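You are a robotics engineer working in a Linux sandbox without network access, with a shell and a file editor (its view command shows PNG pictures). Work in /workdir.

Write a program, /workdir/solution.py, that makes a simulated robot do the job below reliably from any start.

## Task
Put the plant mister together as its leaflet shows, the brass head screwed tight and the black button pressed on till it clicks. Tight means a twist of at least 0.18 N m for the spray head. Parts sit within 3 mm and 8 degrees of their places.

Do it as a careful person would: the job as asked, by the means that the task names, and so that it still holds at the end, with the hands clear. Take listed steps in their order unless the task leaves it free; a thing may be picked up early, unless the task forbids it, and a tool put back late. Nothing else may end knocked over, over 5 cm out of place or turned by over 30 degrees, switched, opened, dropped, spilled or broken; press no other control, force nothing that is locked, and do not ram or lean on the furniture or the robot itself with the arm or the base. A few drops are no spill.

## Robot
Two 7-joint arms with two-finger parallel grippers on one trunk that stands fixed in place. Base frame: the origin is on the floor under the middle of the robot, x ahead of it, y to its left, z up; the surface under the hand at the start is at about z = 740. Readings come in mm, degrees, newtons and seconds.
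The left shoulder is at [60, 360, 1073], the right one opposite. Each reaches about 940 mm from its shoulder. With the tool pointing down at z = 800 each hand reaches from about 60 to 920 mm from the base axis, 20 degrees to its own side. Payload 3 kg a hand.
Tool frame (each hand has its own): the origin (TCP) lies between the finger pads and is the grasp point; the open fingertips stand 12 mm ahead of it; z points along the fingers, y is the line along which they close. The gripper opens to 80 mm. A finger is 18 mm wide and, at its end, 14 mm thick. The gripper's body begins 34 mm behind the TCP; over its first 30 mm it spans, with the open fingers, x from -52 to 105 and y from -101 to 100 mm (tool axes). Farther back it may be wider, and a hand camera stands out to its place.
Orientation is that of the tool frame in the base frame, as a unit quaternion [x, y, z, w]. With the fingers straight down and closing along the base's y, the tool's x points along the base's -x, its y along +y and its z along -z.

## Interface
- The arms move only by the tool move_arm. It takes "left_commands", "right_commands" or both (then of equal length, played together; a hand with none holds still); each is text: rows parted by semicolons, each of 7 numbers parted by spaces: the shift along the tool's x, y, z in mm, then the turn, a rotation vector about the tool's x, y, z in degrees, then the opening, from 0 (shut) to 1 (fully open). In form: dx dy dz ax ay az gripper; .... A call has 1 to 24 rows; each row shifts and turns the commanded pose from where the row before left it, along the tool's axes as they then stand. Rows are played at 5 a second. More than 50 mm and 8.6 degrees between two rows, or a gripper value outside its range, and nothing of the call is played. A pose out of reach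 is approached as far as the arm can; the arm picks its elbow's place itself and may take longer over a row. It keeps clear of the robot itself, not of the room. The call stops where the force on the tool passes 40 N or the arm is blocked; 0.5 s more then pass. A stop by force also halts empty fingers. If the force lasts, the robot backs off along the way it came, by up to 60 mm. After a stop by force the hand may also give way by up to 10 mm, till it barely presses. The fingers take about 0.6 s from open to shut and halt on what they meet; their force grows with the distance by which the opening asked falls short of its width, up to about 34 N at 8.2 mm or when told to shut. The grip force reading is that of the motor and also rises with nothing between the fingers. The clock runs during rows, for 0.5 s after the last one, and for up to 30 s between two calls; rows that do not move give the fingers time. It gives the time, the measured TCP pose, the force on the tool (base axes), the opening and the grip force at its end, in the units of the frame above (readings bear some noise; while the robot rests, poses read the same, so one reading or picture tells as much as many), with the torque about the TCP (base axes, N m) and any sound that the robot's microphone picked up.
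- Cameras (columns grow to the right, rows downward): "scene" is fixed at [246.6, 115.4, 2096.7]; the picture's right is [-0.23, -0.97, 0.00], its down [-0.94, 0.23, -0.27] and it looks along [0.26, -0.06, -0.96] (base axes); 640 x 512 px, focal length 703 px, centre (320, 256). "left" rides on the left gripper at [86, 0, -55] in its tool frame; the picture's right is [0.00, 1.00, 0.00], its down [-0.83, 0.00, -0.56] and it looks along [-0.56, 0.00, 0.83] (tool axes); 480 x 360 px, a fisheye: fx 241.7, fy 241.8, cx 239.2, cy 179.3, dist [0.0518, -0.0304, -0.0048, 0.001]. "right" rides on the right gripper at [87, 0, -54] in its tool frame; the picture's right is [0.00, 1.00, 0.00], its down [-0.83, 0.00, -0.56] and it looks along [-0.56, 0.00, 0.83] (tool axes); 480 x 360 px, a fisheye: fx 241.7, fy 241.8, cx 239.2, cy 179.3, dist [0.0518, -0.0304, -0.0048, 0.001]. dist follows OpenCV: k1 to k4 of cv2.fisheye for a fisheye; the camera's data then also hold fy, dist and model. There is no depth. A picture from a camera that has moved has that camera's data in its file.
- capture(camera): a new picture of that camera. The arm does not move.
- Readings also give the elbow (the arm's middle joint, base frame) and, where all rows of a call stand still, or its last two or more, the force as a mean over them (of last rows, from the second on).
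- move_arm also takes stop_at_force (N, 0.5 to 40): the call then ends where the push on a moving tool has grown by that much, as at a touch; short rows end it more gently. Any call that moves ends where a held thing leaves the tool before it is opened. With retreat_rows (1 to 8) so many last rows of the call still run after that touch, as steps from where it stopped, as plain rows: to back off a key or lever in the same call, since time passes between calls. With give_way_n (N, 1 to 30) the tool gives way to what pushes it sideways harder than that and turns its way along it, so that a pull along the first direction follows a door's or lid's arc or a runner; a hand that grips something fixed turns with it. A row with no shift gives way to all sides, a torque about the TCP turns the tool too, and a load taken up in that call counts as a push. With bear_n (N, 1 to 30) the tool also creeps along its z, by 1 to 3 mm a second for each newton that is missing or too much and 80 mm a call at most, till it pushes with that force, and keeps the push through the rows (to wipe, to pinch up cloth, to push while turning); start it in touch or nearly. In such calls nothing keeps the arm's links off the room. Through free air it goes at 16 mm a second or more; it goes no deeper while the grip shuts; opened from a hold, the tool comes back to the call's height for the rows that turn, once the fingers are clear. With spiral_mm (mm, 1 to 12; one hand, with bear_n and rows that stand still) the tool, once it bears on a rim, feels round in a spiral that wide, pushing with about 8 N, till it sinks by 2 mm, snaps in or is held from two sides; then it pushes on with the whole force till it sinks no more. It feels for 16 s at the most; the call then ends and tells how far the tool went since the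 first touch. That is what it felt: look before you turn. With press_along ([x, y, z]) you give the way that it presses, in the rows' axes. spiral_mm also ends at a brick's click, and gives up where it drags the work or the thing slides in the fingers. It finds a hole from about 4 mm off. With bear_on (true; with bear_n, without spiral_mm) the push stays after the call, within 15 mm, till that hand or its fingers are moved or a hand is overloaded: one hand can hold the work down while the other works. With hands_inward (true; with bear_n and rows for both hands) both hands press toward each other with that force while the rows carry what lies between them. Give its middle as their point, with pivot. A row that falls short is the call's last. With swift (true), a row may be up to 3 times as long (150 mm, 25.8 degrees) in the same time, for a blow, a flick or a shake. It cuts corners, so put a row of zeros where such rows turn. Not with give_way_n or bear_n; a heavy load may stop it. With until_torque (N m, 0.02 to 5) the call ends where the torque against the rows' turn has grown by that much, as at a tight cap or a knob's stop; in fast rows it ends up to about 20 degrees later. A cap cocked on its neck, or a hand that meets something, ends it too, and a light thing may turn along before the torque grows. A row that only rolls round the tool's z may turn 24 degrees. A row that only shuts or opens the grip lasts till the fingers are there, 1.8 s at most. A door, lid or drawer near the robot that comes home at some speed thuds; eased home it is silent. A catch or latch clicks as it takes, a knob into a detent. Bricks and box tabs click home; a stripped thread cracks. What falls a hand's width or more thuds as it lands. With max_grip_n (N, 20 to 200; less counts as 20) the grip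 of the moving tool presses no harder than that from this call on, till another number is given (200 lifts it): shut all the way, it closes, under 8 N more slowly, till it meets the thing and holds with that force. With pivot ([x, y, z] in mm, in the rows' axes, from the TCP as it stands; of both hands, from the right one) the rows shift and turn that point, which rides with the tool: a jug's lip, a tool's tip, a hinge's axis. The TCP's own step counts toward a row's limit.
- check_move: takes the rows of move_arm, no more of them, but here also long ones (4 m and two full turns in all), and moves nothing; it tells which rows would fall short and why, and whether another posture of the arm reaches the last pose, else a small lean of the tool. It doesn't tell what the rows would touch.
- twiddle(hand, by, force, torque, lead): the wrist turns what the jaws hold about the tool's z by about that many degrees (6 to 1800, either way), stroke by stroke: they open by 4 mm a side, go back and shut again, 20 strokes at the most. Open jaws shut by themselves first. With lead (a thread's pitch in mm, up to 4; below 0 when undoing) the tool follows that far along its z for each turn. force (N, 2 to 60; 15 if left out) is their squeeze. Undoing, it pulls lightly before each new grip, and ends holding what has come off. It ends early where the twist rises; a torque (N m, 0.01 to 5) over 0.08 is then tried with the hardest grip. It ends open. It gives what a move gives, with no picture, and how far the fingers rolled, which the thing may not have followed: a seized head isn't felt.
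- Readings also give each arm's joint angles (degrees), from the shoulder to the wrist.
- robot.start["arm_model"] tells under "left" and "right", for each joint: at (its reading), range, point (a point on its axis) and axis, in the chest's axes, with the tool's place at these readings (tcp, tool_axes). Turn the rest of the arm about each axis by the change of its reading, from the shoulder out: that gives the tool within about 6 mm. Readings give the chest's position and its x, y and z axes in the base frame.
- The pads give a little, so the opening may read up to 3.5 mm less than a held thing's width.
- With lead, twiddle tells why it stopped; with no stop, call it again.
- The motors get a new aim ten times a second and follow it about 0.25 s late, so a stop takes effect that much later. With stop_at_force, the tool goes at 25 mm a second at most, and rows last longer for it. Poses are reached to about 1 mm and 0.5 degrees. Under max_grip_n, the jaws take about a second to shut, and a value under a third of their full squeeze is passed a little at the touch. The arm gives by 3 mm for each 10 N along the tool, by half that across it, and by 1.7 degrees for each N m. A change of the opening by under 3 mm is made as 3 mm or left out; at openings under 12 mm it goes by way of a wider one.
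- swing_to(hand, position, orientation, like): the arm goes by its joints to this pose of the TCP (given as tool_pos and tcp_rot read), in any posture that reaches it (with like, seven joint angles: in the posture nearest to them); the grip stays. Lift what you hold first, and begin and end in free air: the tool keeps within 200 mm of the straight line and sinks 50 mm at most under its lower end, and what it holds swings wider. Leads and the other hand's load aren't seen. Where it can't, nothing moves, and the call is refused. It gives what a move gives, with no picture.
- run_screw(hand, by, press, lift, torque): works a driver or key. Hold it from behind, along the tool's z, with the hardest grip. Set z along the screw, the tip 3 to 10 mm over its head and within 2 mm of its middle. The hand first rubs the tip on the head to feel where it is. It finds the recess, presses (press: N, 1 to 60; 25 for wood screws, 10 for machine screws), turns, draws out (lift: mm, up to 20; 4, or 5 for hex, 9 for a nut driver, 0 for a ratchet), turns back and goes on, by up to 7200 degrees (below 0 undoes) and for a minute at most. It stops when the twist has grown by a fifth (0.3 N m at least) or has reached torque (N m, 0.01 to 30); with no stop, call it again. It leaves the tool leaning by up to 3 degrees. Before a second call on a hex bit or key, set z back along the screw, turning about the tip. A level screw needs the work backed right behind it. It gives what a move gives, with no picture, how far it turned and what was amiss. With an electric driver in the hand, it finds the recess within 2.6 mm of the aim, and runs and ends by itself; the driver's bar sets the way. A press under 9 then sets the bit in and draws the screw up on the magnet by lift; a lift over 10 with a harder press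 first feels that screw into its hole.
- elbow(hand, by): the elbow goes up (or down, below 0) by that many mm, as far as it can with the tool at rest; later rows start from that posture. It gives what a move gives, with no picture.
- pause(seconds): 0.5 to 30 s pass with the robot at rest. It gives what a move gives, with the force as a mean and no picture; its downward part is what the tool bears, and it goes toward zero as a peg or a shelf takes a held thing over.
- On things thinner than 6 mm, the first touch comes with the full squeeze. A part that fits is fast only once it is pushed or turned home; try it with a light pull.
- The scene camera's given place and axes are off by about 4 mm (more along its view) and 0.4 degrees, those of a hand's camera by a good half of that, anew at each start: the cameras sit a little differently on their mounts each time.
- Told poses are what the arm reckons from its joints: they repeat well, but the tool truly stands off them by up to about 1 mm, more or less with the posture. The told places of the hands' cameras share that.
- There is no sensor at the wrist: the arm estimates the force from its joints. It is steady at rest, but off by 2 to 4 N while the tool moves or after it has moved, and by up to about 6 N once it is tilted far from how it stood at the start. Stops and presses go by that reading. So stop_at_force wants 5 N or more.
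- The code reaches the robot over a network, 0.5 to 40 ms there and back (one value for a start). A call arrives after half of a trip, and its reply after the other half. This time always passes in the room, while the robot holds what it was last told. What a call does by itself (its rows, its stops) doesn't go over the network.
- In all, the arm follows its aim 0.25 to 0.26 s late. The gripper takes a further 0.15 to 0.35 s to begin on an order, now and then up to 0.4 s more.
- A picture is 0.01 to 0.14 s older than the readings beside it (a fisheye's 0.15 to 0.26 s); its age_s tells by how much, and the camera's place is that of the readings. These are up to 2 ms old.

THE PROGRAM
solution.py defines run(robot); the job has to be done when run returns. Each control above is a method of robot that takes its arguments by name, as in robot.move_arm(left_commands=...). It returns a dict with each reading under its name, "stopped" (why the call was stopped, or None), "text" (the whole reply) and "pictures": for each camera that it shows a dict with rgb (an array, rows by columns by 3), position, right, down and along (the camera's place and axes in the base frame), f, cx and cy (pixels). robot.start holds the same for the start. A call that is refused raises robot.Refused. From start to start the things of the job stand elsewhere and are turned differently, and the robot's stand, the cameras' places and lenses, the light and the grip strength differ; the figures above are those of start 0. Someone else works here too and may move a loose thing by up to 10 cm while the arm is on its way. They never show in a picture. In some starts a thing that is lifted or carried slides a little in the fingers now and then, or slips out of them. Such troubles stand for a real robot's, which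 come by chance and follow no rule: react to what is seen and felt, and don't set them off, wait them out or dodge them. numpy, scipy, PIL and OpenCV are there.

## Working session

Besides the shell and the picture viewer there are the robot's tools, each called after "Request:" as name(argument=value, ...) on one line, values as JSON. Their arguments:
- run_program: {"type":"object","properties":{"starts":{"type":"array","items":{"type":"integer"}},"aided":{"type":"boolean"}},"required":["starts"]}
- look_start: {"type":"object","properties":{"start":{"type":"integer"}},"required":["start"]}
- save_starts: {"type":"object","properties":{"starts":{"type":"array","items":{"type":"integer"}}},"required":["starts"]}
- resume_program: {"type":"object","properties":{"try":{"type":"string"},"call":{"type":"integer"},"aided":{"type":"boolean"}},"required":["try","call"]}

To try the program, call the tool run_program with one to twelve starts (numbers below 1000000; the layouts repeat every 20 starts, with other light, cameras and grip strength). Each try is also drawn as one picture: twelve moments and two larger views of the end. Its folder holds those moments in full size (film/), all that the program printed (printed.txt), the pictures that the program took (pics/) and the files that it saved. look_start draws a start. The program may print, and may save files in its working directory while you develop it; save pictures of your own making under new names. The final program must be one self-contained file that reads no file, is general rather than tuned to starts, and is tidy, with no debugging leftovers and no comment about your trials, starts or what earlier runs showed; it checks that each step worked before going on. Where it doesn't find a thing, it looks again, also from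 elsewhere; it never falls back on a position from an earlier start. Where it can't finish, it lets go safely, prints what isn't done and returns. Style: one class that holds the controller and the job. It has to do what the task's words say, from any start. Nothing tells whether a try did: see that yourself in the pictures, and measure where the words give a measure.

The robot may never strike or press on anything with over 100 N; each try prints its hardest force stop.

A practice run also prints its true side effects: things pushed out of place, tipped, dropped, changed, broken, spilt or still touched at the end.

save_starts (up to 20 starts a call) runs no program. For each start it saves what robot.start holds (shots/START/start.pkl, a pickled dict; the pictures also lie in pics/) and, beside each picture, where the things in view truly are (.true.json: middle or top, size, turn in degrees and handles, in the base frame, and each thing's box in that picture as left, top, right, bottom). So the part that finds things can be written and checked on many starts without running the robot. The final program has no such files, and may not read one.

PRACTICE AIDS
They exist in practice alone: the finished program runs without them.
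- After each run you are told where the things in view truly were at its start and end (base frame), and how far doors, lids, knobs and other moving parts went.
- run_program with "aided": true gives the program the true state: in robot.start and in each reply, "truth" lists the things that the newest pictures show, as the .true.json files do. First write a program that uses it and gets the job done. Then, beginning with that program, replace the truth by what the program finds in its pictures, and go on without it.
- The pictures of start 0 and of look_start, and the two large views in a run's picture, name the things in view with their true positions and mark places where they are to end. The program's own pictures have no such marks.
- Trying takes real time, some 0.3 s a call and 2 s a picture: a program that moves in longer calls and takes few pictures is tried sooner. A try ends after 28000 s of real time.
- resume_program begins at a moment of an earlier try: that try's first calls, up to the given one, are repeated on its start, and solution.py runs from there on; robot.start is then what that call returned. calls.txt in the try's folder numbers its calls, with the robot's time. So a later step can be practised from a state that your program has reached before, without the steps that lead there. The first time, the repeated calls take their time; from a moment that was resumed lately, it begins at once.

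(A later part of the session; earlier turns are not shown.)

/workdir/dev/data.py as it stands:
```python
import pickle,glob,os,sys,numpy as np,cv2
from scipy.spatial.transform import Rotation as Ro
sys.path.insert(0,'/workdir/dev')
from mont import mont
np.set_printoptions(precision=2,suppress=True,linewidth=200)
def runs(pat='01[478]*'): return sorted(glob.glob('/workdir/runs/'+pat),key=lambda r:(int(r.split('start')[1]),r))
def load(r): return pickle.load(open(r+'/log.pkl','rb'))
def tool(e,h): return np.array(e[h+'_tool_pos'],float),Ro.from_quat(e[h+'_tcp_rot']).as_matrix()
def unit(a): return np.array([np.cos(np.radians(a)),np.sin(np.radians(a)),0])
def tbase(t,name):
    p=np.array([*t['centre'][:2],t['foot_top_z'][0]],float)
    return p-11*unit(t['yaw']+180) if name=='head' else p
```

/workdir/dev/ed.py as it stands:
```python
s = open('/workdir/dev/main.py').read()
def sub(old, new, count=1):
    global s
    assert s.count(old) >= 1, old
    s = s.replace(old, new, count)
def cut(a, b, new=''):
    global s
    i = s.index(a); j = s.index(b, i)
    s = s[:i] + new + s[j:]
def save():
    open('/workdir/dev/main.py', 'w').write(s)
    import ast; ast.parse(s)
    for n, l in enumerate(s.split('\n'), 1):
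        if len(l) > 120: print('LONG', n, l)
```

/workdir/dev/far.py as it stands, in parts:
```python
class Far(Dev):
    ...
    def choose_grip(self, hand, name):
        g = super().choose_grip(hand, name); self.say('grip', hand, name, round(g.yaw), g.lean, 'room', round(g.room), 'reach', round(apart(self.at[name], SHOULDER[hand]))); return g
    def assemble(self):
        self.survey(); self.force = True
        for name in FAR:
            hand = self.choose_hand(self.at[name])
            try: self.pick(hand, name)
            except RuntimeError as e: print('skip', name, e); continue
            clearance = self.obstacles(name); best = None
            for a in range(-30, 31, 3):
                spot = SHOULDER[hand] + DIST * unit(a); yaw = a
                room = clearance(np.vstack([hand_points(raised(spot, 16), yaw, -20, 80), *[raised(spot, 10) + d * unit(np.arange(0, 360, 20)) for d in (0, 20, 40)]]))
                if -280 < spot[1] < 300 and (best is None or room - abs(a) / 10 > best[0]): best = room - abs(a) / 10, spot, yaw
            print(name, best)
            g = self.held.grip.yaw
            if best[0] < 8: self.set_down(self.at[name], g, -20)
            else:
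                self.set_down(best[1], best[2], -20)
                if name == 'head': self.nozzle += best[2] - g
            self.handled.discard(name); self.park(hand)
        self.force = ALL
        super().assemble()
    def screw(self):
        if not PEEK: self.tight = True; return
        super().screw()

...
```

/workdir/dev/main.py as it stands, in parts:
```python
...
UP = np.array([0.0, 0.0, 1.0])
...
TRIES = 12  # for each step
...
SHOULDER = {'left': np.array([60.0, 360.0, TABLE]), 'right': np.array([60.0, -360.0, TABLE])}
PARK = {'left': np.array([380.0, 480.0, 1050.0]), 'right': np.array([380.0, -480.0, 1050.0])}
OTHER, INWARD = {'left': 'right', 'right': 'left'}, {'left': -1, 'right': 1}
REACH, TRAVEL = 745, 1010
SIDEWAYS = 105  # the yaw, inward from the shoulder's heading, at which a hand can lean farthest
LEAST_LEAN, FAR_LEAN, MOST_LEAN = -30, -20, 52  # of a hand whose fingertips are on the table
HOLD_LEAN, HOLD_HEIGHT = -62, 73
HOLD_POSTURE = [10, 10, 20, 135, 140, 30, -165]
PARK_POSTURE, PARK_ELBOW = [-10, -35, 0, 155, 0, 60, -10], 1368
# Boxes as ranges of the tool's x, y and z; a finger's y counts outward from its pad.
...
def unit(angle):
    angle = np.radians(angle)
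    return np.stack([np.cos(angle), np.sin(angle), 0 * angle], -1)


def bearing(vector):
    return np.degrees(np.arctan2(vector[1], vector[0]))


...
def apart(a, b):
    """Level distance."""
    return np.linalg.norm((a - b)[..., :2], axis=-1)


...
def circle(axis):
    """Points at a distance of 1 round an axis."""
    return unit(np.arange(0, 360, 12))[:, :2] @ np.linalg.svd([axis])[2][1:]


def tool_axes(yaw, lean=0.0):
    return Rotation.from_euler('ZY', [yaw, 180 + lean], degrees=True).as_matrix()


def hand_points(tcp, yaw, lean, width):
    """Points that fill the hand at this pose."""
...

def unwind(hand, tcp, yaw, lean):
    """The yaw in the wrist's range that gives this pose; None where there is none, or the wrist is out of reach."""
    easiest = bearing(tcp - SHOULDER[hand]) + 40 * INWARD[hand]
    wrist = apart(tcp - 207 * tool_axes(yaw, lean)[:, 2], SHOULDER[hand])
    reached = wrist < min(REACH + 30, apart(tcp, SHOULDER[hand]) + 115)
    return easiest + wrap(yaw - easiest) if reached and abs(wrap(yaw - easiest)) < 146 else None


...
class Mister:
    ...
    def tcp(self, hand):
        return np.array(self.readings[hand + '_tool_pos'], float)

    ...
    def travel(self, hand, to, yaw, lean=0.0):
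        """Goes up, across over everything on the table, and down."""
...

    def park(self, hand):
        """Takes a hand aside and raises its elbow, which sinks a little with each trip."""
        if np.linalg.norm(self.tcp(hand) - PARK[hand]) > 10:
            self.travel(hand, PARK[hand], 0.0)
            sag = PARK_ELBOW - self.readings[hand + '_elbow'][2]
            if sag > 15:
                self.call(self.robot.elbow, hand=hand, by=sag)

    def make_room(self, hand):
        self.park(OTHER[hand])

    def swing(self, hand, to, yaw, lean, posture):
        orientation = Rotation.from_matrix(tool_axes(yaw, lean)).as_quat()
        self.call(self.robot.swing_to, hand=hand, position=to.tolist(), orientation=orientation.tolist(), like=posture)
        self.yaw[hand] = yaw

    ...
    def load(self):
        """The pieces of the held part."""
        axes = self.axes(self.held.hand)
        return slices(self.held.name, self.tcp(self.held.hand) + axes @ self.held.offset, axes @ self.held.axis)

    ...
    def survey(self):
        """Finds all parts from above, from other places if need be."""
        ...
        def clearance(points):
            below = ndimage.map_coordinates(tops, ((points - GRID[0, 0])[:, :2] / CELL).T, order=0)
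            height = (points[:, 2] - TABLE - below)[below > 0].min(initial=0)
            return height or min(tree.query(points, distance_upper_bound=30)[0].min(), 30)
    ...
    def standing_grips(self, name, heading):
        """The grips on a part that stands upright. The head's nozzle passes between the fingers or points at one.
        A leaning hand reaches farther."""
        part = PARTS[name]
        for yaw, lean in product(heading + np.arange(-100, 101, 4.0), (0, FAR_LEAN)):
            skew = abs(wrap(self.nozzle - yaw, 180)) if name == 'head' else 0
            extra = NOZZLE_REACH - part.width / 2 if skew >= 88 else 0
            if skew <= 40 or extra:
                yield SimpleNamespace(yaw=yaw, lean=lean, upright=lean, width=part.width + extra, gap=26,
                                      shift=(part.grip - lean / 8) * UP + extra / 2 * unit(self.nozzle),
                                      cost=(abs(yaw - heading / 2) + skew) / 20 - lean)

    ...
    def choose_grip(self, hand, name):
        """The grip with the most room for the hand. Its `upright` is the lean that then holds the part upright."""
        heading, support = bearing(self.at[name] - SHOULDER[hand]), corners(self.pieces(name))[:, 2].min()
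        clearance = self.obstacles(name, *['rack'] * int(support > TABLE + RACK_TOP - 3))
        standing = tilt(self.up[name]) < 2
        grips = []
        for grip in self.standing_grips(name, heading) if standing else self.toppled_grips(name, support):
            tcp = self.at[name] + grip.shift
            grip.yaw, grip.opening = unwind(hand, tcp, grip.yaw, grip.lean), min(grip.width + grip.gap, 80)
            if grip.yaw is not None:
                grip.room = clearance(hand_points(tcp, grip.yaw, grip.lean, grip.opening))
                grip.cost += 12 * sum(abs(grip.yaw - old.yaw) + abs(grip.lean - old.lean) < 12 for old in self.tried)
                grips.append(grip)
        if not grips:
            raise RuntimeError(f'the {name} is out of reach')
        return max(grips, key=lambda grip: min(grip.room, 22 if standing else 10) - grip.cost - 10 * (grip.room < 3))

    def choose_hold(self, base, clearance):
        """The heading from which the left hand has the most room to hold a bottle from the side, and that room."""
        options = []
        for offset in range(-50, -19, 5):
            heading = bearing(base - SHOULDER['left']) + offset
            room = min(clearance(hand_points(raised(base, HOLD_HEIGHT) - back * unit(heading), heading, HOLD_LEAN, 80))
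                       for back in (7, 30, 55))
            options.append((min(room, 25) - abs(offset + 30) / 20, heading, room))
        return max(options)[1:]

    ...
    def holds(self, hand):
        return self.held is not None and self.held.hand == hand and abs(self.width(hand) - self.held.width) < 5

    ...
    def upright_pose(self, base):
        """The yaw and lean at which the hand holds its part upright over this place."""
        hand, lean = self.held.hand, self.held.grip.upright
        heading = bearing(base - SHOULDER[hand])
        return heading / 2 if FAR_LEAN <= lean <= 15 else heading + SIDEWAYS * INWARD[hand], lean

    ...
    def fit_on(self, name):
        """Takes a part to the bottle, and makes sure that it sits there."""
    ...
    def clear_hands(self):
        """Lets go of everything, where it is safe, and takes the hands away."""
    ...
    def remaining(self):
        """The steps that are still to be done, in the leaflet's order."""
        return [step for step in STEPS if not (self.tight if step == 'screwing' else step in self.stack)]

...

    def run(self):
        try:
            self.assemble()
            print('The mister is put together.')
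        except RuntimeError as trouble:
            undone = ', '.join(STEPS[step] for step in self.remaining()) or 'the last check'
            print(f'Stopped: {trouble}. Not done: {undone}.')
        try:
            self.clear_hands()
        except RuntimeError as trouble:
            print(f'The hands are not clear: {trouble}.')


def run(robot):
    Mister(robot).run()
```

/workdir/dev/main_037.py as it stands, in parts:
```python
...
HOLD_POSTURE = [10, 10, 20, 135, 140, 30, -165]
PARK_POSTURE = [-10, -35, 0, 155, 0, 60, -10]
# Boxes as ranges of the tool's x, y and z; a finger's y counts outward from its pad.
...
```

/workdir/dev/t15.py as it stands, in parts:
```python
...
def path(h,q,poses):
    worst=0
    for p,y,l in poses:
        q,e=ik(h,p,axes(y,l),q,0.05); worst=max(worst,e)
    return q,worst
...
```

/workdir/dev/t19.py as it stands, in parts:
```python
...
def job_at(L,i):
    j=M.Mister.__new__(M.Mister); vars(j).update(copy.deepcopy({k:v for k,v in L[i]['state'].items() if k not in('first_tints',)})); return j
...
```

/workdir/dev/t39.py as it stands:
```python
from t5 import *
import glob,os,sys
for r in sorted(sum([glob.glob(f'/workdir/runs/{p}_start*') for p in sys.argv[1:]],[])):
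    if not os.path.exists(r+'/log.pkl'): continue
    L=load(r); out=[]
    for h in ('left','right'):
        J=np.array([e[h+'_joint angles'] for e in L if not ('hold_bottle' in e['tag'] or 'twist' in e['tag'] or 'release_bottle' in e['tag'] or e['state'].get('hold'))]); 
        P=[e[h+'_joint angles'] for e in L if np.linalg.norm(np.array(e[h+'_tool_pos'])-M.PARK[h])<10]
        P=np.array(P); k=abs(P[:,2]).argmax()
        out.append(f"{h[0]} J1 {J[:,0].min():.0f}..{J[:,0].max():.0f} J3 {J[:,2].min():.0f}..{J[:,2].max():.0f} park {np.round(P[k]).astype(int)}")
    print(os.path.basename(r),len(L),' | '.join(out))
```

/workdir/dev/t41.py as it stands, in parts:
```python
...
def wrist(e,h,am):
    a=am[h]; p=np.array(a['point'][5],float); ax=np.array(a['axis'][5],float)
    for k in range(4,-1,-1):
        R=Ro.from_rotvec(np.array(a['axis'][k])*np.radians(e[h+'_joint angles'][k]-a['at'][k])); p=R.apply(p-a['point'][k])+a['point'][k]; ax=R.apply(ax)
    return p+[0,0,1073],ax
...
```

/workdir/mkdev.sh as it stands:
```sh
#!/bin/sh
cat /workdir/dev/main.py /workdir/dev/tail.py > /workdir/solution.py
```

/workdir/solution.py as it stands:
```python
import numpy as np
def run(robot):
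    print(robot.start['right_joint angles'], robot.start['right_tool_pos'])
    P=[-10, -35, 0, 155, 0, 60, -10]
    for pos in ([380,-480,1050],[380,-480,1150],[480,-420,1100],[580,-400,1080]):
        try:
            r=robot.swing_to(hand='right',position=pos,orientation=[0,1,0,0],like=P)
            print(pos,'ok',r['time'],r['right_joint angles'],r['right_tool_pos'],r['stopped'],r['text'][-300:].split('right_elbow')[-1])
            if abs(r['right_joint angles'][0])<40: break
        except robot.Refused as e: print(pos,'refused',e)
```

```bash
cd /workdir/dev; python3 - <<'E'
from ed import *
cut("    def park(self, hand):","    def make_room(",'''    def park(self, hand):
        """Takes a hand aside, and sets the arm's posture right, which drifts from trip to trip."""
        if np.linalg.norm(self.tcp(hand) - PARK[hand]) > 10:
            self.travel(hand, PARK[hand], 0.0)
            if abs(self.readings[hand + '_joint angles'] - np.array(PARK_POSTURE)).max() > 30 and not self.holds(hand):
                self.swing(hand, PARK[hand], 0.0, 0.0, PARK_POSTURE)

''')
sub("PARK_POSTURE, PARK_ELBOW = [-10, -35, 0, 155, 0, 60, -10], 1368","PARK_POSTURE = [-10, -35, 0, 155, 0, 60, -10]")
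sub('''def unwind(hand, tcp, yaw, lean):''','''def wrist_points(hand, tcp, yaw, lean):
    """Points on the wrist's housing, a drum that lies across the forearm beside the tool's axis."""
    along, forearm = tool_axes(yaw, lean)[:, 2], unit(bearing(tcp - SHOULDER[hand])) - 0.6 * UP
    across = np.cross(along, forearm) / np.linalg.norm(np.cross(along, forearm))
    centre = tcp - WRIST * along + 88 * np.cross(along, across)
    return np.vstack([centre + d * across + 50 * circle(across) for d in range(-100, 101, 10)])


def unwind(hand, tcp, yaw, lean):''')
sub("wrist = apart(tcp - 207 * tool_axes(yaw, lean)[:, 2], SHOULDER[hand])","wrist = apart(tcp - WRIST * tool_axes(yaw, lean)[:, 2], SHOULDER[hand])")
sub("REACH, TRAVEL = 745, 1010\n","REACH, TRAVEL, WRIST = 745, 1010, 207\n")
sub("""        A leaning hand reaches farther.\"\"\"""","""        A hand that leans one way reaches farther; the other way, it carries its wrist higher.\"\"\"""")
sub("(0, FAR_LEAN)):","(0, FAR_LEAN, HIGH_LEAN)):")
sub("shift=(part.grip - lean / 8) * UP","shift=(part.grip + abs(lean) / 8) * UP")
sub("+ skew) / 20 - lean)","+ skew) / 20 + abs(lean))")
sub("LEAST_LEAN, FAR_LEAN, MOST_LEAN = -30, -20, 52 ","LEAST_LEAN, FAR_LEAN, HIGH_LEAN, MOST_LEAN = -30, -20, 12, 52 ")
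sub("if FAR_LEAN <= lean <= 15 else","if FAR_LEAN <= lean <= HIGH_LEAN else")
sub("""                grip.room = clearance(hand_points(tcp, grip.yaw, grip.lean, grip.opening))
""","""                grip.room = min(clearance(hand_points(tcp, grip.yaw, grip.lean, grip.opening)),
                                clearance(wrist_points(hand, tcp, grip.yaw, grip.lean)))
""")
cut("    def assemble(self):","    def run(self):",'''    def assemble(self):
        failures, in_sight = Counter(), False
        while self.remaining():
            step = self.remaining()[0]
            try:
                if not in_sight:
                    if failures:
                        self.clear_hands()
                    self.survey()
                    in_sight = True
                elif step == 'screwing':
                    self.screw()
                else:
                    self.fit_on(step)
            except RuntimeError as trouble:
                failures[step] += 1 if in_sight else TRIES / 3
                if failures[step] >= TRIES:
                    raise
                print(f'Trying again: {trouble}.')
                in_sight = False

''')
save()
E
cat > t42.py <<'E'
from t19 import *
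from t41 import wrist, am
import sys,glob,os,time
for r in sorted(sum([glob.glob(f'/workdir/runs/{p}_start*') for p in sys.argv[1:]],[])):
    L=load(r); out=[]
    for name in ('barrel','spring','plunger','head','button'):
        idx=[i for i,e in enumerate(L) if e['held'] and e['held']['name']==name and not L[i-1]['held']]
        if not idx: continue
        i=idx[0]-3; j=job_at(L,i); h=L[idx[0]]['held']['hand']; old=L[idx[0]]['held']['grip']; j.tried=[]
        if not hasattr(j,'clutter') or name not in j.at: continue
        g=j.choose_grip(h,name); e=L[idx[0]-1]; t,R=tool(e,h); w,ax=wrist(e,h,am)
        err=np.linalg.norm(M.wrist_points(h,t,old.yaw,old.lean).mean(0)-w)
        out.append(f"{name[:2]} {old.yaw:.0f}/{old.room:.0f}>{g.yaw:.0f}/{g.lean}/{g.room:.0f} e{err:.0f}")
    print(os.path.basename(r),' | '.join(out))
E
python3 t42.py 040 042
```

```text
040_start70 ba -6/30>-6/0/30 e1 | sp -6/8>-6/0/8 e4 | pl -10/26>-10/0/26 e6 | he 41/30>41/0/26 e2 | bu 19/28>-73/12/12 e3
040_start71 ba -9/30>-9/0/30 e2 | sp -9/8>-13/0/8 e5 | pl -12/26>-12/0/26 e8 | he -27/23>-26/0/22 e4 | bu 19/29>15/12/25 e8
040_start73 ba -8/30>-8/0/30 e1 | sp 12/8>8/0/8 e1 | pl -12/26>-12/0/26 e1 | he 4/30>4/0/30 e1 | bu 10/30>10/0/12 e6
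040_start74 ba -9/30>-9/0/30 e1 | sp -20/8>-20/0/8 e3 | pl -12/26>-11/0/26 e1 | he -21/30>-20/0/30 e5 | bu 20/5>24/0/5 e17
040_start76 ba -12/30>-12/0/30 e3 | sp -15/8>-15/0/8 e3 | pl -14/26>-14/0/26 e4 | he 0/28>0/0/28 e8 | bu 7/30>7/0/30 e34
040_start77 ba 11/24>11/0/23 e3 | sp -33/8>-33/0/8 e8 | pl 18/26>18/0/26 e2 | he 18/30>18/0/30 e1 | bu -24/16>-20/0/14 e21
040_start78 ba -7/30>-7/0/30 e1 | sp -28/8>-32/0/8 e1 | pl -12/26>-12/0/26 e1 | he -36/21>-24/0/15 e2 | bu -59/25>38/0/11 e37
040_start80 ba -5/30>-5/0/30 e1 | sp -9/8>-8/0/8 e1 | pl -12/26>-12/0/26 e3 | he 54/30>50/0/27 e8 | bu -10/20>-14/0/1 e8
040_start81 ba -4/30>-4/0/30 e1 | sp -7/8>-11/0/8 e1 | pl -7/26>-7/0/26 e4 | he 13/30>13/0/30 e2 | bu 39/22>7/-20/30 e9
040_start82 ba 14/30>14/0/30 e8 | sp 34/8>30/0/8 e9 | pl 10/26>10/0/26 e2 | he -21/28>-21/0/27 e20 | bu 14/16>14/12/4 e26
040_start84 ba -13/30>-13/0/30 e8 | sp 15/8>15/0/8 e9 | pl -17/26>-17/0/26 e7 | he 71/24>71/0/23 e9 | bu -24/30>-24/0/30 e29
040_start99 ba -12/30>-16/0/30 e0 | sp -10/8>-14/0/8 e16 | pl 14/26>14/0/26 e13 | he 7/23>7/0/23 e4 | bu 36/24>28/0/9 e25
042_start11 ba -9/30>-9/0/30 e1 | sp -13/8>-13/0/8 e1 | pl -12/26>-12/0/26 e5 | he 19/17>19/0/11 e17 | bu 23/26>19/12/25 e15
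042_start17 ba -5/30>-5/0/30 e1 | sp -33/8>-37/0/8 e3 | pl 18/25>19/0/26 e4 | he 18/30>18/0/30 e15 | bu 52/3>-28/-20/15 e14
042_start3 ba -8/30>-8/0/30 e3 | sp 15/8>16/0/8 e7 | pl -13/26>-13/0/26 e4 | he 65/27>65/0/27 e7 | bu 9/30>9/0/30 e2
042_start6 ba -11/30>-10/0/30 e4 | sp 9/8>5/0/8 e6 | pl -15/26>-15/0/26 e2 | he 51/19>51/0/18 e18 | bu 7/30>7/0/30 e10
```

```bash
cd /workdir/dev; python3 - <<'E'
from ed import *
cut("            if grip.yaw is not None:\n                grip.room","    def choose_hold(",'''            if grip.yaw is None:
                continue
            grip.room = clearance(hand_points(tcp, grip.yaw, grip.lean, grip.opening))
            wrist_room = clearance(wrist_points(hand, tcp, grip.yaw, grip.lean))
            for room, plenty in ((grip.room, 22 if standing else 10), (wrist_room, 10)):
                grip.cost += 10 * (room < 3) - min(room, plenty)
            grip.cost += 12 * sum(abs(grip.yaw - old.yaw) + abs(grip.lean - old.lean) < 12 for old in self.tried)
            grips.append(grip)
        if not grips:
            raise RuntimeError(f'the {name} is out of reach')
        return min(grips, key=lambda grip: grip.cost)

''')
save()
E
sed -i 's|{g.room:.0f} e{err:.0f}|{g.room:.0f}/w{j.obstacles(name)(M.wrist_points(h,j.at[name]+g.shift,g.yaw,g.lean)):.0f}|; s|for name in (.barrel.,.spring.,.plunger.,.head.,.button.)|for name in ("head","button")|' t42.py; python3 t42.py 037 040 042 | tr '\n' ';'; cd ..; ./mkdev.sh
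```

```text
Traceback (most recent call last):
  File "/workdir/dev/t42.py", line 11, in <module>
    g=j.choose_grip(h,name); e=L[idx[0]-1]; t,R=tool(e,h); w,ax=wrist(e,h,am)
  File "/workdir/dev/main.py", line 827, in choose_grip
    clearance = self.obstacles(name, *['rack'] * int(support > TABLE + RACK_TOP - 3))
  File "/workdir/dev/main.py", line 760, in obstacles
    tops = np.maximum(self.leaflet, 160.0 * self.clutter)
                      ^^^^^^^^^^^^
AttributeError: 'Mister' object has no attribute 'leaflet'
```

```bash
cd /workdir/dev; python3 t42.py 040 042 046 | tr '\n' ';'
```

```text
040_start70 he 41/30>41/0/30/w26 | bu 19/28>-73/12/12/w18;040_start71 he -27/23>-26/0/22/w30 | bu 19/29>15/12/25/w30;040_start73 he 4/30>4/0/30/w30 | bu 10/30>10/0/30/w12;040_start74 he -21/30>-20/0/30/w30 | bu 20/5>32/12/14/w16;040_start76 he 0/28>0/0/28/w30 | bu 7/30>7/0/30/w30;040_start77 he 18/30>18/0/30/w30 | bu -24/16>-20/0/14/w30;040_start78 he -36/21>-40/0/21/w15 | bu -59/25>-54/0/24/w11;040_start80 he 54/30>50/0/30/w27 | bu -10/20>-10/0/19/w1;040_start81 he 13/30>13/0/30/w30 | bu 39/22>7/-20/30/w30;040_start82 he -21/28>-21/0/27/w30 | bu 14/16>14/0/15/w-1;040_start84 he 71/24>71/0/23/w30 | bu -24/30>-24/0/30/w30;040_start99 he 7/23>7/0/23/w30 | bu 36/24>40/0/28/w9;042_start11 he 19/17>19/0/19/w11 | bu 23/26>23/0/27/w4;042_start17 he 18/30>18/0/30/w30 | bu 52/3>-28/-20/15/w30;042_start3 he 65/27>65/0/27/w30 | bu 9/30>9/0/30/w30;042_start6 he 51/19>51/0/18/w30 | bu 7/30>7/0/30/w30;046_start1 he 13/30>13/0/30/w30 | bu 63/19>-1/0/22/w30;046_start10 he 41/30>41/0/30/w26 | bu -9/22>127/12/25/w30;046_start13 he 4/30>4/0/30/w30 | bu 46/25>-18/0/27/w30;046_start14 he -20/30>-20/0/30/w30 | bu 24/-11>36/0/16/w30;046_start2 he -29/21>-17/0/22/w30 | bu 14/24>2/0/17/w30;
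```

Request:
run_program(starts=[70,71,74,80,81,82,17,9], aided=true)

```text
start 70: the program ran to its end; ended at 430 s after 316 calls; force stops 0; side effects: none; picture: runs/048_start70/film.png
truly, at the start (base frame, mm): mister bottle middle [670.0, 93.0, 797.0], turned 178.0 degrees; pump barrel middle [593.0, 268.0, 807.0], turned -64.0 degrees; pump spring middle [614.0, 223.0, 788.0], turned -64.0 degrees; pump plunger middle [635.0, 178.0, 793.0], turned -64.0 degrees; spray head middle [733.0, -164.0, 756.0], turned 79.0 degrees; thumb button middle [756.0, -9.0, 748.0], turned -79.0 degrees; corner post middle [587.0, -310.0, 819.0], turned 0.0 degrees; corner post middle [587.0, -360.0, 819.0], turned -90.0 degrees; clear pane middle [737.0, -319.0, 803.0], turned 0.0 degrees; corner post middle [587.0, -410.0, 819.0], turned -90.0 degrees; clear pane middle [737.0, -363.0, 803.0], turned 0.0 degrees; clear pane middle [737.0, -407.0, 803.0], turned 0.0 degrees; corner post middle [587.0, -460.0, 819.0], turned -180.0 degrees; post holder middle [587.0, -385.0, 753.0], turned -90.0 degrees; clear pane middle [737.0, -451.0, 803.0], turned 0.0 degrees; pane holder middle [737.0, -385.0, 753.0], turned -90.0 degrees
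truly, at the end (base frame, mm): mister bottle middle [634.0, 25.0, 797.0], turned -63.0 degrees; pump plunger middle [634.0, 25.0, 881.0], turned 96.0 degrees; spray head middle [645.0, 23.0, 861.0], turned 168.0 degrees; thumb button middle [634.0, 25.0, 911.0], turned -84.0 degrees; corner post middle [587.0, -460.0, 819.0], turned -180.0 degrees; corner post middle [587.0, -410.0, 819.0], turned -90.0 degrees; corner post middle [587.0, -360.0, 819.0], turned -90.0 degrees; corner post middle [587.0, -310.0, 819.0], turned 0.0 degrees; post holder middle [587.0, -385.0, 753.0], turned -90.0 degrees; clear pane middle [737.0, -451.0, 803.0], turned 0.0 degrees; clear pane middle [737.0, -407.0, 803.0], turned 0.0 degrees; clear pane middle [737.0, -363.0, 803.0], turned 0.0 degrees
The mister is put together.

start 71: the program ran to its end; ended at 415 s after 303 calls; force stops 0; side effects: none; picture: runs/048_start71/film.png
truly, at the start (base frame, mm): mister bottle middle [547.0, -19.0, 797.0], turned 141.0 degrees; pump barrel middle [577.0, 205.0, 807.0], turned -69.0 degrees; pump spring middle [594.0, 158.0, 788.0], turned -69.0 degrees; pump plunger middle [612.0, 112.0, 793.0], turned -69.0 degrees; spray head middle [633.0, -123.0, 756.0], turned -65.0 degrees; thumb button middle [683.0, -38.0, 748.0], turned 54.0 degrees; corner post middle [487.0, -410.0, 819.0], turned 0.0 degrees; corner post middle [487.0, -460.0, 819.0], turned -90.0 degrees; pump parts holder middle [594.0, 158.0, 761.0], turned -69.0 degrees; clear pane middle [637.0, -419.0, 803.0], turned 0.0 degrees; corner post middle [487.0, -510.0, 819.0], turned -90.0 degrees; clear pane middle [637.0, -463.0, 803.0], turned 0.0 degrees; post holder middle [487.0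, -485.0, 753.0], turned -90.0 degrees; corner post middle [487.0, -560.0, 819.0], turned -180.0 degrees; clear pane middle [637.0, -507.0, 803.0], turned 0.0 degrees; pane holder middle [637.0, -485.0, 753.0], turned -90.0 degrees
truly, at the end (base frame, mm): mister bottle middle [557.0, -7.0, 797.0], turned -25.0 degrees; pump plunger middle [558.0, -7.0, 881.0], turned 108.0 degrees; spray head middle [568.0, -11.0, 861.0], turned 162.0 degrees; thumb button middle [558.0, -8.0, 911.0], turned 56.0 degrees; corner post middle [487.0, -460.0, 819.0], turned -90.0 degrees; corner post middle [487.0, -510.0, 819.0], turned -90.0 degrees; corner post middle [487.0, -410.0, 819.0], turned 0.0 degrees; corner post middle [487.0, -560.0, 819.0], turned -180.0 degrees; post holder middle [487.0, -485.0, 753.0], turned -90.0 degrees; clear pane middle [637.0, -463.0, 803.0], turned 0.0 degrees; clear pane middle [637.0, -507.0, 803.0], turned 0.0 degrees; clear pane middle [637.0, -419.0, 803.0], turned 0.0 degrees; clear pane middle [637.0, -551.0, 803.0], turned 0.0 degrees; pane holder middle [637.0, -485.0, 753.0], turned -90.0 degrees
The mister is put together.

start 74: the program ran to its end; ended at 411 s after 302 calls; force stops 0; side effects: none; picture: runs/048_start74/film.png
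truly, at the start (base frame, mm): mister bottle middle [537.0, -45.0, 797.0], turned 9.0 degrees; pump barrel middle [724.0, 162.0, 807.0], turned -78.0 degrees; pump spring middle [732.0, 114.0, 788.0], turned -78.0 degrees; pump plunger middle [742.0, 65.0, 793.0], turned -78.0 degrees; spray head middle [595.0, -218.0, 756.0], turned 157.0 degrees; thumb button middle [630.0, -56.0, 748.0], turned 60.0 degrees; corner post middle [587.0, -410.0, 819.0], turned 0.0 degrees; corner post middle [587.0, -460.0, 819.0], turned -90.0 degrees; clear pane middle [737.0, -419.0, 803.0], turned 0.0 degrees; corner post middle [587.0, -510.0, 819.0], turned -90.0 degrees; clear pane middle [737.0, -463.0, 803.0], turned 0.0 degrees; pump parts holder middle [732.0, 114.0, 761.0], turned -78.0 degrees; corner post middle [587.0, -560.0, 819.0], turned -180.0 degrees; clear pane middle [737.0, -507.0, 803.0], turned 0.0 degrees; post holder middle [587.0, -485.0, 753.0], turned -90.0 degrees; clear pane middle [737.0, -551.0, 803.0], turned 0.0 degrees
truly, at the end (base frame, mm): mister bottle middle [549.0, -33.0, 797.0], turned -19.0 degrees; pump plunger middle [549.0, -33.0, 881.0], turned -104.0 degrees; spray head middle [559.0, -37.0, 861.0], turned 155.0 degrees; thumb button middle [549.0, -32.0, 911.0], turned 49.0 degrees; corner post middle [587.0, -460.0, 819.0], turned -90.0 degrees; corner post middle [587.0, -510.0, 819.0], turned -90.0 degrees; corner post middle [587.0, -410.0, 819.0], turned 0.0 degrees; corner post middle [587.0, -560.0, 819.0], turned -180.0 degrees; post holder middle [587.0, -485.0, 753.0], turned -90.0 degrees; clear pane middle [737.0, -463.0, 803.0], turned 0.0 degrees; clear pane middle [737.0, -507.0, 803.0], turned 0.0 degrees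; clear pane middle [737.0, -419.0, 803.0], turned 0.0 degrees; clear pane middle [737.0, -551.0, 803.0], turned 0.0 degrees
The mister is put together.

start 80: the program ran to its end; ended at 395 s after 289 calls; force stops 0; side effects: none; picture: runs/048_start80/film.png
truly, at the start (base frame, mm): mister bottle middle [594.0, -36.0, 797.0], turned 178.0 degrees; pump barrel middle [649.0, 225.0, 807.0], turned -63.0 degrees; pump spring middle [669.0, 181.0, 788.0], turned -63.0 degrees; pump plunger middle [692.0, 136.0, 793.0], turned -63.0 degrees; spray head middle [522.0, -144.0, 756.0], turned 89.0 degrees; thumb button middle [753.0, 21.0, 748.0], turned -58.0 degrees; corner post middle [487.0, -310.0, 819.0], turned 0.0 degrees; corner post middle [487.0, -360.0, 819.0], turned -90.0 degrees; pump parts holder middle [669.0, 181.0, 761.0], turned -63.0 degrees; clear pane middle [637.0, -319.0, 803.0], turned 0.0 degrees; corner post middle [487.0, -410.0, 819.0], turned -90.0 degrees; clear pane middle [637.0, -363.0, 803.0], turned 0.0 degrees; clear pane middle [637.0, -407.0, 803.0], turned 0.0 degrees; post holder middle [487.0, -385.0, 753.0], turned -90.0 degrees; corner post middle [487.0, -460.0, 819.0], turned -180.0 degrees; pane holder middle [637.0, -385.0, 753.0], turned -90.0 degrees
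truly, at the end (base frame, mm): mister bottle middle [603.0, -34.0, 797.0], turned -60.0 degrees; pump plunger middle [603.0, -34.0, 881.0], turned 43.0 degrees; spray head middle [613.0, -38.0, 861.0], turned 159.0 degrees; thumb button middle [603.0, -34.0, 911.0], turned -67.0 degrees; corner post middle [487.0, -460.0, 819.0], turned -180.0 degrees; corner post middle [487.0, -410.0, 819.0], turned -90.0 degrees; corner post middle [487.0, -360.0, 819.0], turned -90.0 degrees; corner post middle [487.0, -310.0, 819.0], turned 0.0 degrees; post holder middle [487.0, -385.0, 753.0], turned -90.0 degrees; clear pane middle [637.0, -451.0, 803.0], turned 0.0 degrees; clear pane middle [637.0, -407.0, 803.0], turned 0.0 degrees; clear pane middle [637.0, -363.0, 803.0], turned 0.0 degrees; clear pane middle [637.0, -319.0, 803.0], turned 0.0 degrees; pane holder middle [637.0, -385.0, 753.0], turned -90.0 degrees
The mister is put together.

start 81: the program ran to its end; ended at 415 s after 304 calls; force stops 0; side effects: none; picture: runs/048_start81/film.png
truly, at the start (base frame, mm): mister bottle middle [600.0, 149.0, 797.0], turned -120.0 degrees; pump barrel middle [724.0, 272.0, 807.0], turned -70.0 degrees; pump spring middle [739.0, 225.0, 788.0], turned -70.0 degrees; pump plunger middle [756.0, 178.0, 793.0], turned -70.0 degrees; spray head middle [723.0, -47.0, 756.0], turned -161.0 degrees; thumb button middle [789.0, -202.0, 748.0], turned -87.0 degrees; corner post middle [587.0, -360.0, 819.0], turned 0.0 degrees; corner post middle [587.0, -410.0, 819.0], turned -90.0 degrees; clear pane middle [737.0, -369.0, 803.0], turned 0.0 degrees; corner post middle [587.0, -460.0, 819.0], turned -90.0 degrees; clear pane middle [737.0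, -413.0, 803.0], turned 0.0 degrees; post holder middle [587.0, -435.0, 753.0], turned -90.0 degrees; corner post middle [587.0, -510.0, 819.0], turned -180.0 degrees; pump parts holder middle [739.0, 225.0, 761.0], turned -70.0 degrees; clear pane middle [737.0, -457.0, 803.0], turned 0.0 degrees; pane holder middle [737.0, -435.0, 753.0], turned -90.0 degrees
truly, at the end (base frame, mm): mister bottle middle [609.0, 161.0, 797.0], turned -141.0 degrees; pump plunger middle [609.0, 161.0, 881.0], turned -102.0 degrees; spray head middle [620.0, 160.0, 861.0], turned 176.0 degrees; thumb button middle [609.0, 161.0, 911.0], turned -69.0 degrees; corner post middle [587.0, -460.0, 819.0], turned -90.0 degrees; corner post middle [587.0, -510.0, 819.0], turned -180.0 degrees; corner post middle [587.0, -410.0, 819.0], turned -90.0 degrees; corner post middle [587.0, -360.0, 819.0], turned 0.0 degrees; post holder middle [587.0, -435.0, 753.0], turned -90.0 degrees; clear pane middle [737.0, -501.0, 803.0], turned 0.0 degrees; clear pane middle [737.0, -457.0, 803.0], turned 0.0 degrees; clear pane middle [737.0, -413.0, 803.0], turned 0.0 degrees; clear pane middle [737.0, -369.0, 803.0], turned 0.0 degrees
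The mister is put together.

start 82: the program ran to its end; ended at 532 s after 386 calls; force stops 0; side effects: none; picture: runs/048_start82/film.png
truly, at the start (base frame, mm): mister bottle middle [626.0, -205.0, 797.0], turned -109.0 degrees; pump barrel middle [649.0, -22.0, 807.0], turned -86.0 degrees; pump spring middle [651.0, -71.0, 788.0], turned -86.0 degrees; pump plunger middle [654.0, -121.0, 793.0], turned -86.0 degrees; spray head middle [550.0, -299.0, 756.0], turned 178.0 degrees; thumb button middle [561.0, -68.0, 748.0], turned 161.0 degrees; corner post middle [487.0, -510.0, 819.0], turned 0.0 degrees; corner post middle [487.0, -560.0, 819.0], turned -90.0 degrees; pump parts holder middle [651.0, -71.0, 761.0], turned -86.0 degrees; clear pane middle [637.0, -519.0, 803.0], turned 0.0 degrees; corner post middle [487.0, -610.0, 819.0], turned -90.0 degrees; clear pane middle [637.0, -563.0, 803.0], turned 0.0 degrees; corner post middle [487.0, -660.0, 819.0], turned -180.0 degrees; clear pane middle [637.0, -607.0, 803.0], turned 0.0 degrees; post holder middle [487.0, -585.0, 753.0], turned -90.0 degrees
truly, at the end (base frame, mm): mister bottle middle [519.0, -166.0, 797.0], turned -134.0 degrees; pump plunger middle [519.0, -166.0, 881.0], turned -168.0 degrees; spray head middle [528.0, -172.0, 861.0], turned 150.0 degrees; thumb button middle [518.0, -166.0, 911.0], turned 158.0 degrees; corner post middle [487.0, -510.0, 819.0], turned 0.0 degrees; corner post middle [487.0, -560.0, 819.0], turned -90.0 degrees; corner post middle [487.0, -610.0, 819.0], turned -90.0 degrees; corner post middle [487.0, -660.0, 819.0], turned -180.0 degrees; post holder middle [487.0, -585.0, 753.0], turned -90.0 degrees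; clear pane middle [637.0, -519.0, 803.0], turned 0.0 degrees; clear pane middle [637.0, -563.0, 803.0], turned 0.0 degrees; clear pane middle [637.0, -607.0, 803.0], turned 0.0 degrees; clear pane middle [637.0, -651.0, 803.0], turned 0.0 degrees; pane holder middle [637.0, -585.0, 753.0], turned -90.0 degrees
Trying again: the right hand was stopped: stopped in row 4 (right hand): the held thing left the tool; the commanded pose is now the measured one.
The mister is put together.

start 17: the program ran to its end; ended at 471 s after 327 calls; force stops 0; side effects: none; picture: runs/048_start17/film.png
truly, at the start (base frame, mm): mister bottle middle [630.0, 21.0, 797.0], turned 145.0 degrees; pump barrel middle [666.0, 222.0, 807.0], turned -90.0 degrees; pump spring middle [665.0, 173.0, 788.0], turned -90.0 degrees; pump plunger middle [665.0, 123.0, 793.0], turned -90.0 degrees; spray head middle [591.0, -155.0, 756.0], turned 54.0 degrees; thumb button middle [555.0, -4.0, 748.0], turned 27.0 degrees; clear pane middle [637.0, -419.0, 803.0], turned 0.0 degrees; corner post middle [487.0, -410.0, 819.0], turned 0.0 degrees; clear pane middle [637.0, -463.0, 803.0], turned 0.0 degrees; pump parts holder middle [665.0, 173.0, 761.0], turned -90.0 degrees; mister leaflet middle [876.0, -19.0, 873.0], turned -87.0 degrees; corner post middle [487.0, -460.0, 819.0], turned -90.0 degrees; clear pane middle [637.0, -507.0, 803.0], turned 0.0 degrees; corner post middle [487.0, -510.0, 819.0], turned -90.0 degrees; pane holder middle [637.0, -485.0, 753.0], turned -90.0 degrees; clear pane middle [637.0, -551.0, 803.0], turned 0.0 degrees
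truly, at the end (base frame, mm): mister bottle middle [641.0, 41.0, 797.0], turned -88.0 degrees; pump plunger middle [642.0, 41.0, 881.0], turned 9.0 degrees; spray head middle [652.0, 38.0, 861.0], turned 162.0 degrees; thumb button middle [642.0, 41.0, 911.0], turned 17.0 degrees; corner post middle [487.0, -460.0, 819.0], turned -90.0 degrees; corner post middle [487.0, -510.0, 819.0], turned -90.0 degrees; corner post middle [487.0, -410.0, 819.0], turned 0.0 degrees; corner post middle [487.0, -560.0, 819.0], turned -180.0 degrees; post holder middle [487.0, -485.0, 753.0], turned -90.0 degrees; clear pane middle [637.0, -463.0, 803.0], turned 0.0 degrees; clear pane middle [637.0, -507.0, 803.0], turned 0.0 degrees; clear pane middle [637.0, -419.0, 803.0], turned 0.0 degrees; clear pane middle [637.0, -551.0, 803.0], turned 0.0 degrees; pane holder middle [637.0, -485.0, 753.0], turned -90.0 degrees
Trying again: the right hand was stopped: stopped in row 4 (right hand): the held thing left the tool; the commanded pose is now the measured one.
The mister is put together.

start 9: the program ran to its end; ended at 404 s after 301 calls; force stops 0; side effects: none; picture: runs/048_start9/film.png
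truly, at the start (base frame, mm): mister bottle middle [654.0, -205.0, 797.0], turned -36.0 degrees; pump barrel middle [507.0, 82.0, 807.0], turned -114.0 degrees; pump spring middle [486.0, 37.0, 788.0], turned -114.0 degrees; pump plunger middle [466.0, -8.0, 793.0], turned -114.0 degrees; spray head middle [594.0, -298.0, 756.0], turned -28.0 degrees; thumb button middle [614.0, 7.0, 748.0], turned -119.0 degrees; corner post middle [487.0, -460.0, 819.0], turned 0.0 degrees; corner post middle [487.0, -510.0, 819.0], turned -90.0 degrees; corner post middle [487.0, -560.0, 819.0], turned -90.0 degrees; clear pane middle [637.0, -469.0, 803.0], turned 0.0 degrees; clear pane middle [637.0, -513.0, 803.0], turned 0.0 degrees; corner post middle [487.0, -610.0, 819.0], turned -180.0 degrees; clear pane middle [637.0, -557.0, 803.0], turned 0.0 degrees; clear pane middle [637.0, -601.0, 803.0], turned 0.0 degrees; post holder middle [487.0, -535.0, 753.0], turned -90.0 degrees; pane holder middle [637.0, -535.0, 753.0], turned -90.0 degrees
truly, at the end (base frame, mm): mister bottle middle [598.0, -129.0, 797.0], turned 111.0 degrees; pump plunger middle [598.0, -129.0, 881.0], turned 10.0 degrees; spray head middle [606.0, -136.0, 861.0], turned 142.0 degrees; thumb button middle [598.0, -129.0, 911.0], turned -129.0 degrees; corner post middle [487.0, -460.0, 819.0], turned 0.0 degrees; corner post middle [487.0, -510.0, 819.0], turned -90.0 degrees; corner post middle [487.0, -560.0, 819.0], turned -90.0 degrees; corner post middle [487.0, -610.0, 819.0], turned -180.0 degrees; post holder middle [487.0, -535.0, 753.0], turned -90.0 degrees; clear pane middle [637.0, -469.0, 803.0], turned 0.0 degrees; clear pane middle [637.0, -513.0, 803.0], turned 0.0 degrees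; clear pane middle [637.0, -557.0, 803.0], turned 0.0 degrees; clear pane middle [637.0, -601.0, 803.0], turned 0.0 degrees; pane holder middle [637.0, -535.0, 753.0], turned -90.0 degrees
The mister is put together.
```

```bash
cd /workdir; for r in runs/048_*; do echo "$r $(grep -E "twist|area" $r/dev.txt | cut -d' ' -f2-4,8-13 | tr '\n' '|') $(grep -E "lowered" $r/dev.txt | awk '{print $3,$5,$7}' | tr '\n' ',')"; done; cd dev; python3 t39.py 048 | cut -c1-170; python3 - <<'E'
from t5 import *
import glob
for r in sorted(glob.glob('/workdir/runs/048*')):
    L=load(r); print(r[-8:], [ (i,round(L[i]['time']-L[i-1]['time'],1)) for i,e in enumerate(L) if e['tag'].endswith('park/swing')], [e['held']['grip'].lean for i,e in enumerate(L) if e['held'] and not L[i-1]['held']])
E
```

```text
runs/048_start17 area spring True|twist 0.58 calls 7.0 grip 37.5 h 105.0| barrel 4 0,spring 3 0,plunger 3 0,head 3 0,button 3 0,
runs/048_start70 area spring True|twist 0.37 calls 7.0 grip 26.4 h 105.0| barrel 4 0,spring 2 0,plunger 3 0,head 3 0,button 4 0,
runs/048_start71 area spring True|twist 0.5 calls 6.0 grip 28.7 h 105.0| barrel 4 0,spring 3 0,plunger 2 0,head 2 0,button 4 0,
runs/048_start74 area spring True|twist 0.51 calls 7.0 grip 37.6 h 105.0| barrel 4 0,spring 2 0,plunger 3 0,head 3 0,button 2 1,
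runs/048_start80 area spring True|twist 0.53 calls 10.0 grip 35.9 h 105.0| barrel 3 0,spring 3 0,plunger 3 0,head 2 0,button 4 0,
runs/048_start81 area spring True|twist 0.53 calls 9.0 grip 29.4 h 105.0| barrel 3 0,spring 2 0,plunger 3 0,head 3 0,button 4 0,
runs/048_start82 area spring True|twist 0.4 calls 6.0 grip 32.3 h 104.0| barrel 3 0,spring 3 0,plunger 3 0,head 3 0,button 3 0,
runs/048_start9 area spring True|twist 0.52 calls 7.0 grip 33.4 h 105.0| barrel 3 0,spring 2 0,plunger 3 0,head 3 0,button 4 0,
048_start17 328 l J1 -20..28 J3 -23..27 park [  3 -40 -23 156 -16  62  -7] | r J1 -12..41 J3 -19..37 park [ -1 -38 -19 156 -13  62 -10]
048_start70 317 l J1 -14..23 J3 -14..26 park [ -6 -37 -14 156 -10  61 -12] | r J1 -8..62 J3 -35..12 park [  2 -39 -22 156 -15  62  -8]
048_start71 304 l J1 -14..26 J3 -16..29 park [ -4 -38 -16 156 -11  61 -12] | r J1 -10..81 J3 -49..33 park [ 13 -42 -32 155 -23  64  -2]
048_start74 303 l J1 -14..36 J3 -24..22 park [  5 -40 -24 156 -18  63  -6] | r J1 -8..87 J3 -56..35 park [ 12 -41 -31 155 -22  64  -2]
048_start80 290 l J1 -12..29 J3 -18..25 park [ -2 -38 -18 156 -13  61 -10] | r J1 -3..76 J3 -51..7 park [  9 -40 -28 155 -20  63  -4]
048_start81 305 l J1 -14..23 J3 -20..15 park [  1 -38 -20 156 -14  62  -9] | r J1 -10..43 J3 -21..33 park [  2 -39 -21 156 -15  62  -8]
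048_start82 387 l J1 -14..39 J3 -32..6 park [ 14 -43 -32 155 -24  65  -1] | r J1 -8..109 J3 -88..18 park [ 102   56 -130  153   42   76  -56]
048_start9 302 l J1 -14..28 J3 -22..6 park [  2 -39 -22 156 -15  62  -8] | r J1 -18..67 J3 -46..42 park [ 13 -42 -31 155 -22  64  -2]
_start17 [] [0, 0, 0, 0, 0, 0]
_start70 [] [0, 0, 0, 0, 0, -20]
_start71 [(271, 1.4)] [0, 0, 0, 0, 12]
_start74 [(236, 1.5)] [0, 0, 0, 0, 12]
_start80 [] [0, 0, 0, 0, 0]
_start81 [] [0, 0, 0, 0, 0]
_start82 [(163, 1.5), (316, 5.1)] [0, 0, 0, 0, 0, 0, 0]
8_start9 [(269, 1.4)] [0, 0, 0, 0, 0, 12]
```

```bash
cd /workdir; python3 - <<'E'
import ast,re,collections
s=open('dev/main.py').read(); t=ast.parse(s)
names=[]
for n in ast.walk(t):
    if isinstance(n,(ast.FunctionDef,ast.ClassDef)): names.append(n.name)
for n in t.body:
    if isinstance(n,ast.Assign):
        for x in ast.walk(n.targets[0]):
            if isinstance(x,ast.Name): names.append(x.id)
    if isinstance(n,(ast.Import,ast.ImportFrom)): names+= [a.asname or a.name for a in n.names]
print('unused',[n for n in set(names) if len(re.findall(r'\b'+n+r'\b',s))<2])
attrs=collections.Counter(n.attr for n in ast.walk(t) if isinstance(n,ast.Attribute) and isinstance(n.ctx,ast.Load))
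st={n.attr for n in ast.walk(t) if isinstance(n,ast.Attribute) and isinstance(n.ctx,ast.Store)}
kw={k.arg for n in ast.walk(t) if isinstance(n,ast.Call) and getattr(n.func,'id','')=='SimpleNamespace' for k in n.keywords}
print('never read',[a for a in st|kw if a and not attrs[a]])
for f in ast.walk(t):
    if isinstance(f,ast.FunctionDef):
        loads={n.id for n in ast.walk(f) if isinstance(n,ast.Name) and isinstance(n.ctx,ast.Load)}
        stores={n.id for n in ast.walk(f) if isinstance(n,ast.Name) and isinstance(n.ctx,ast.Store)}|{a.arg for a in f.args.args}
        u=stores-loads-{'_','self'}
        if u: print(f.name,u)
print(max(map(len,s.split('\n'))),s.count('\n'))
E
grep -n -i -E "truth|open\(|pickle|start [0-9]|trial|debug|earlier run" dev/main.py; cp dev/main.py solution.py; cp dev/main.py dev/main_049.py
```

```text
unused ['__init__']
never read []
search {'layer'}
120 1245
169:        trials = best + rng.uniform(-1, 1, (count, len(best))) * spread
170:        trials[0] = best
171:        best, spread = trials[score(trials).argmax()], spread / 2
```

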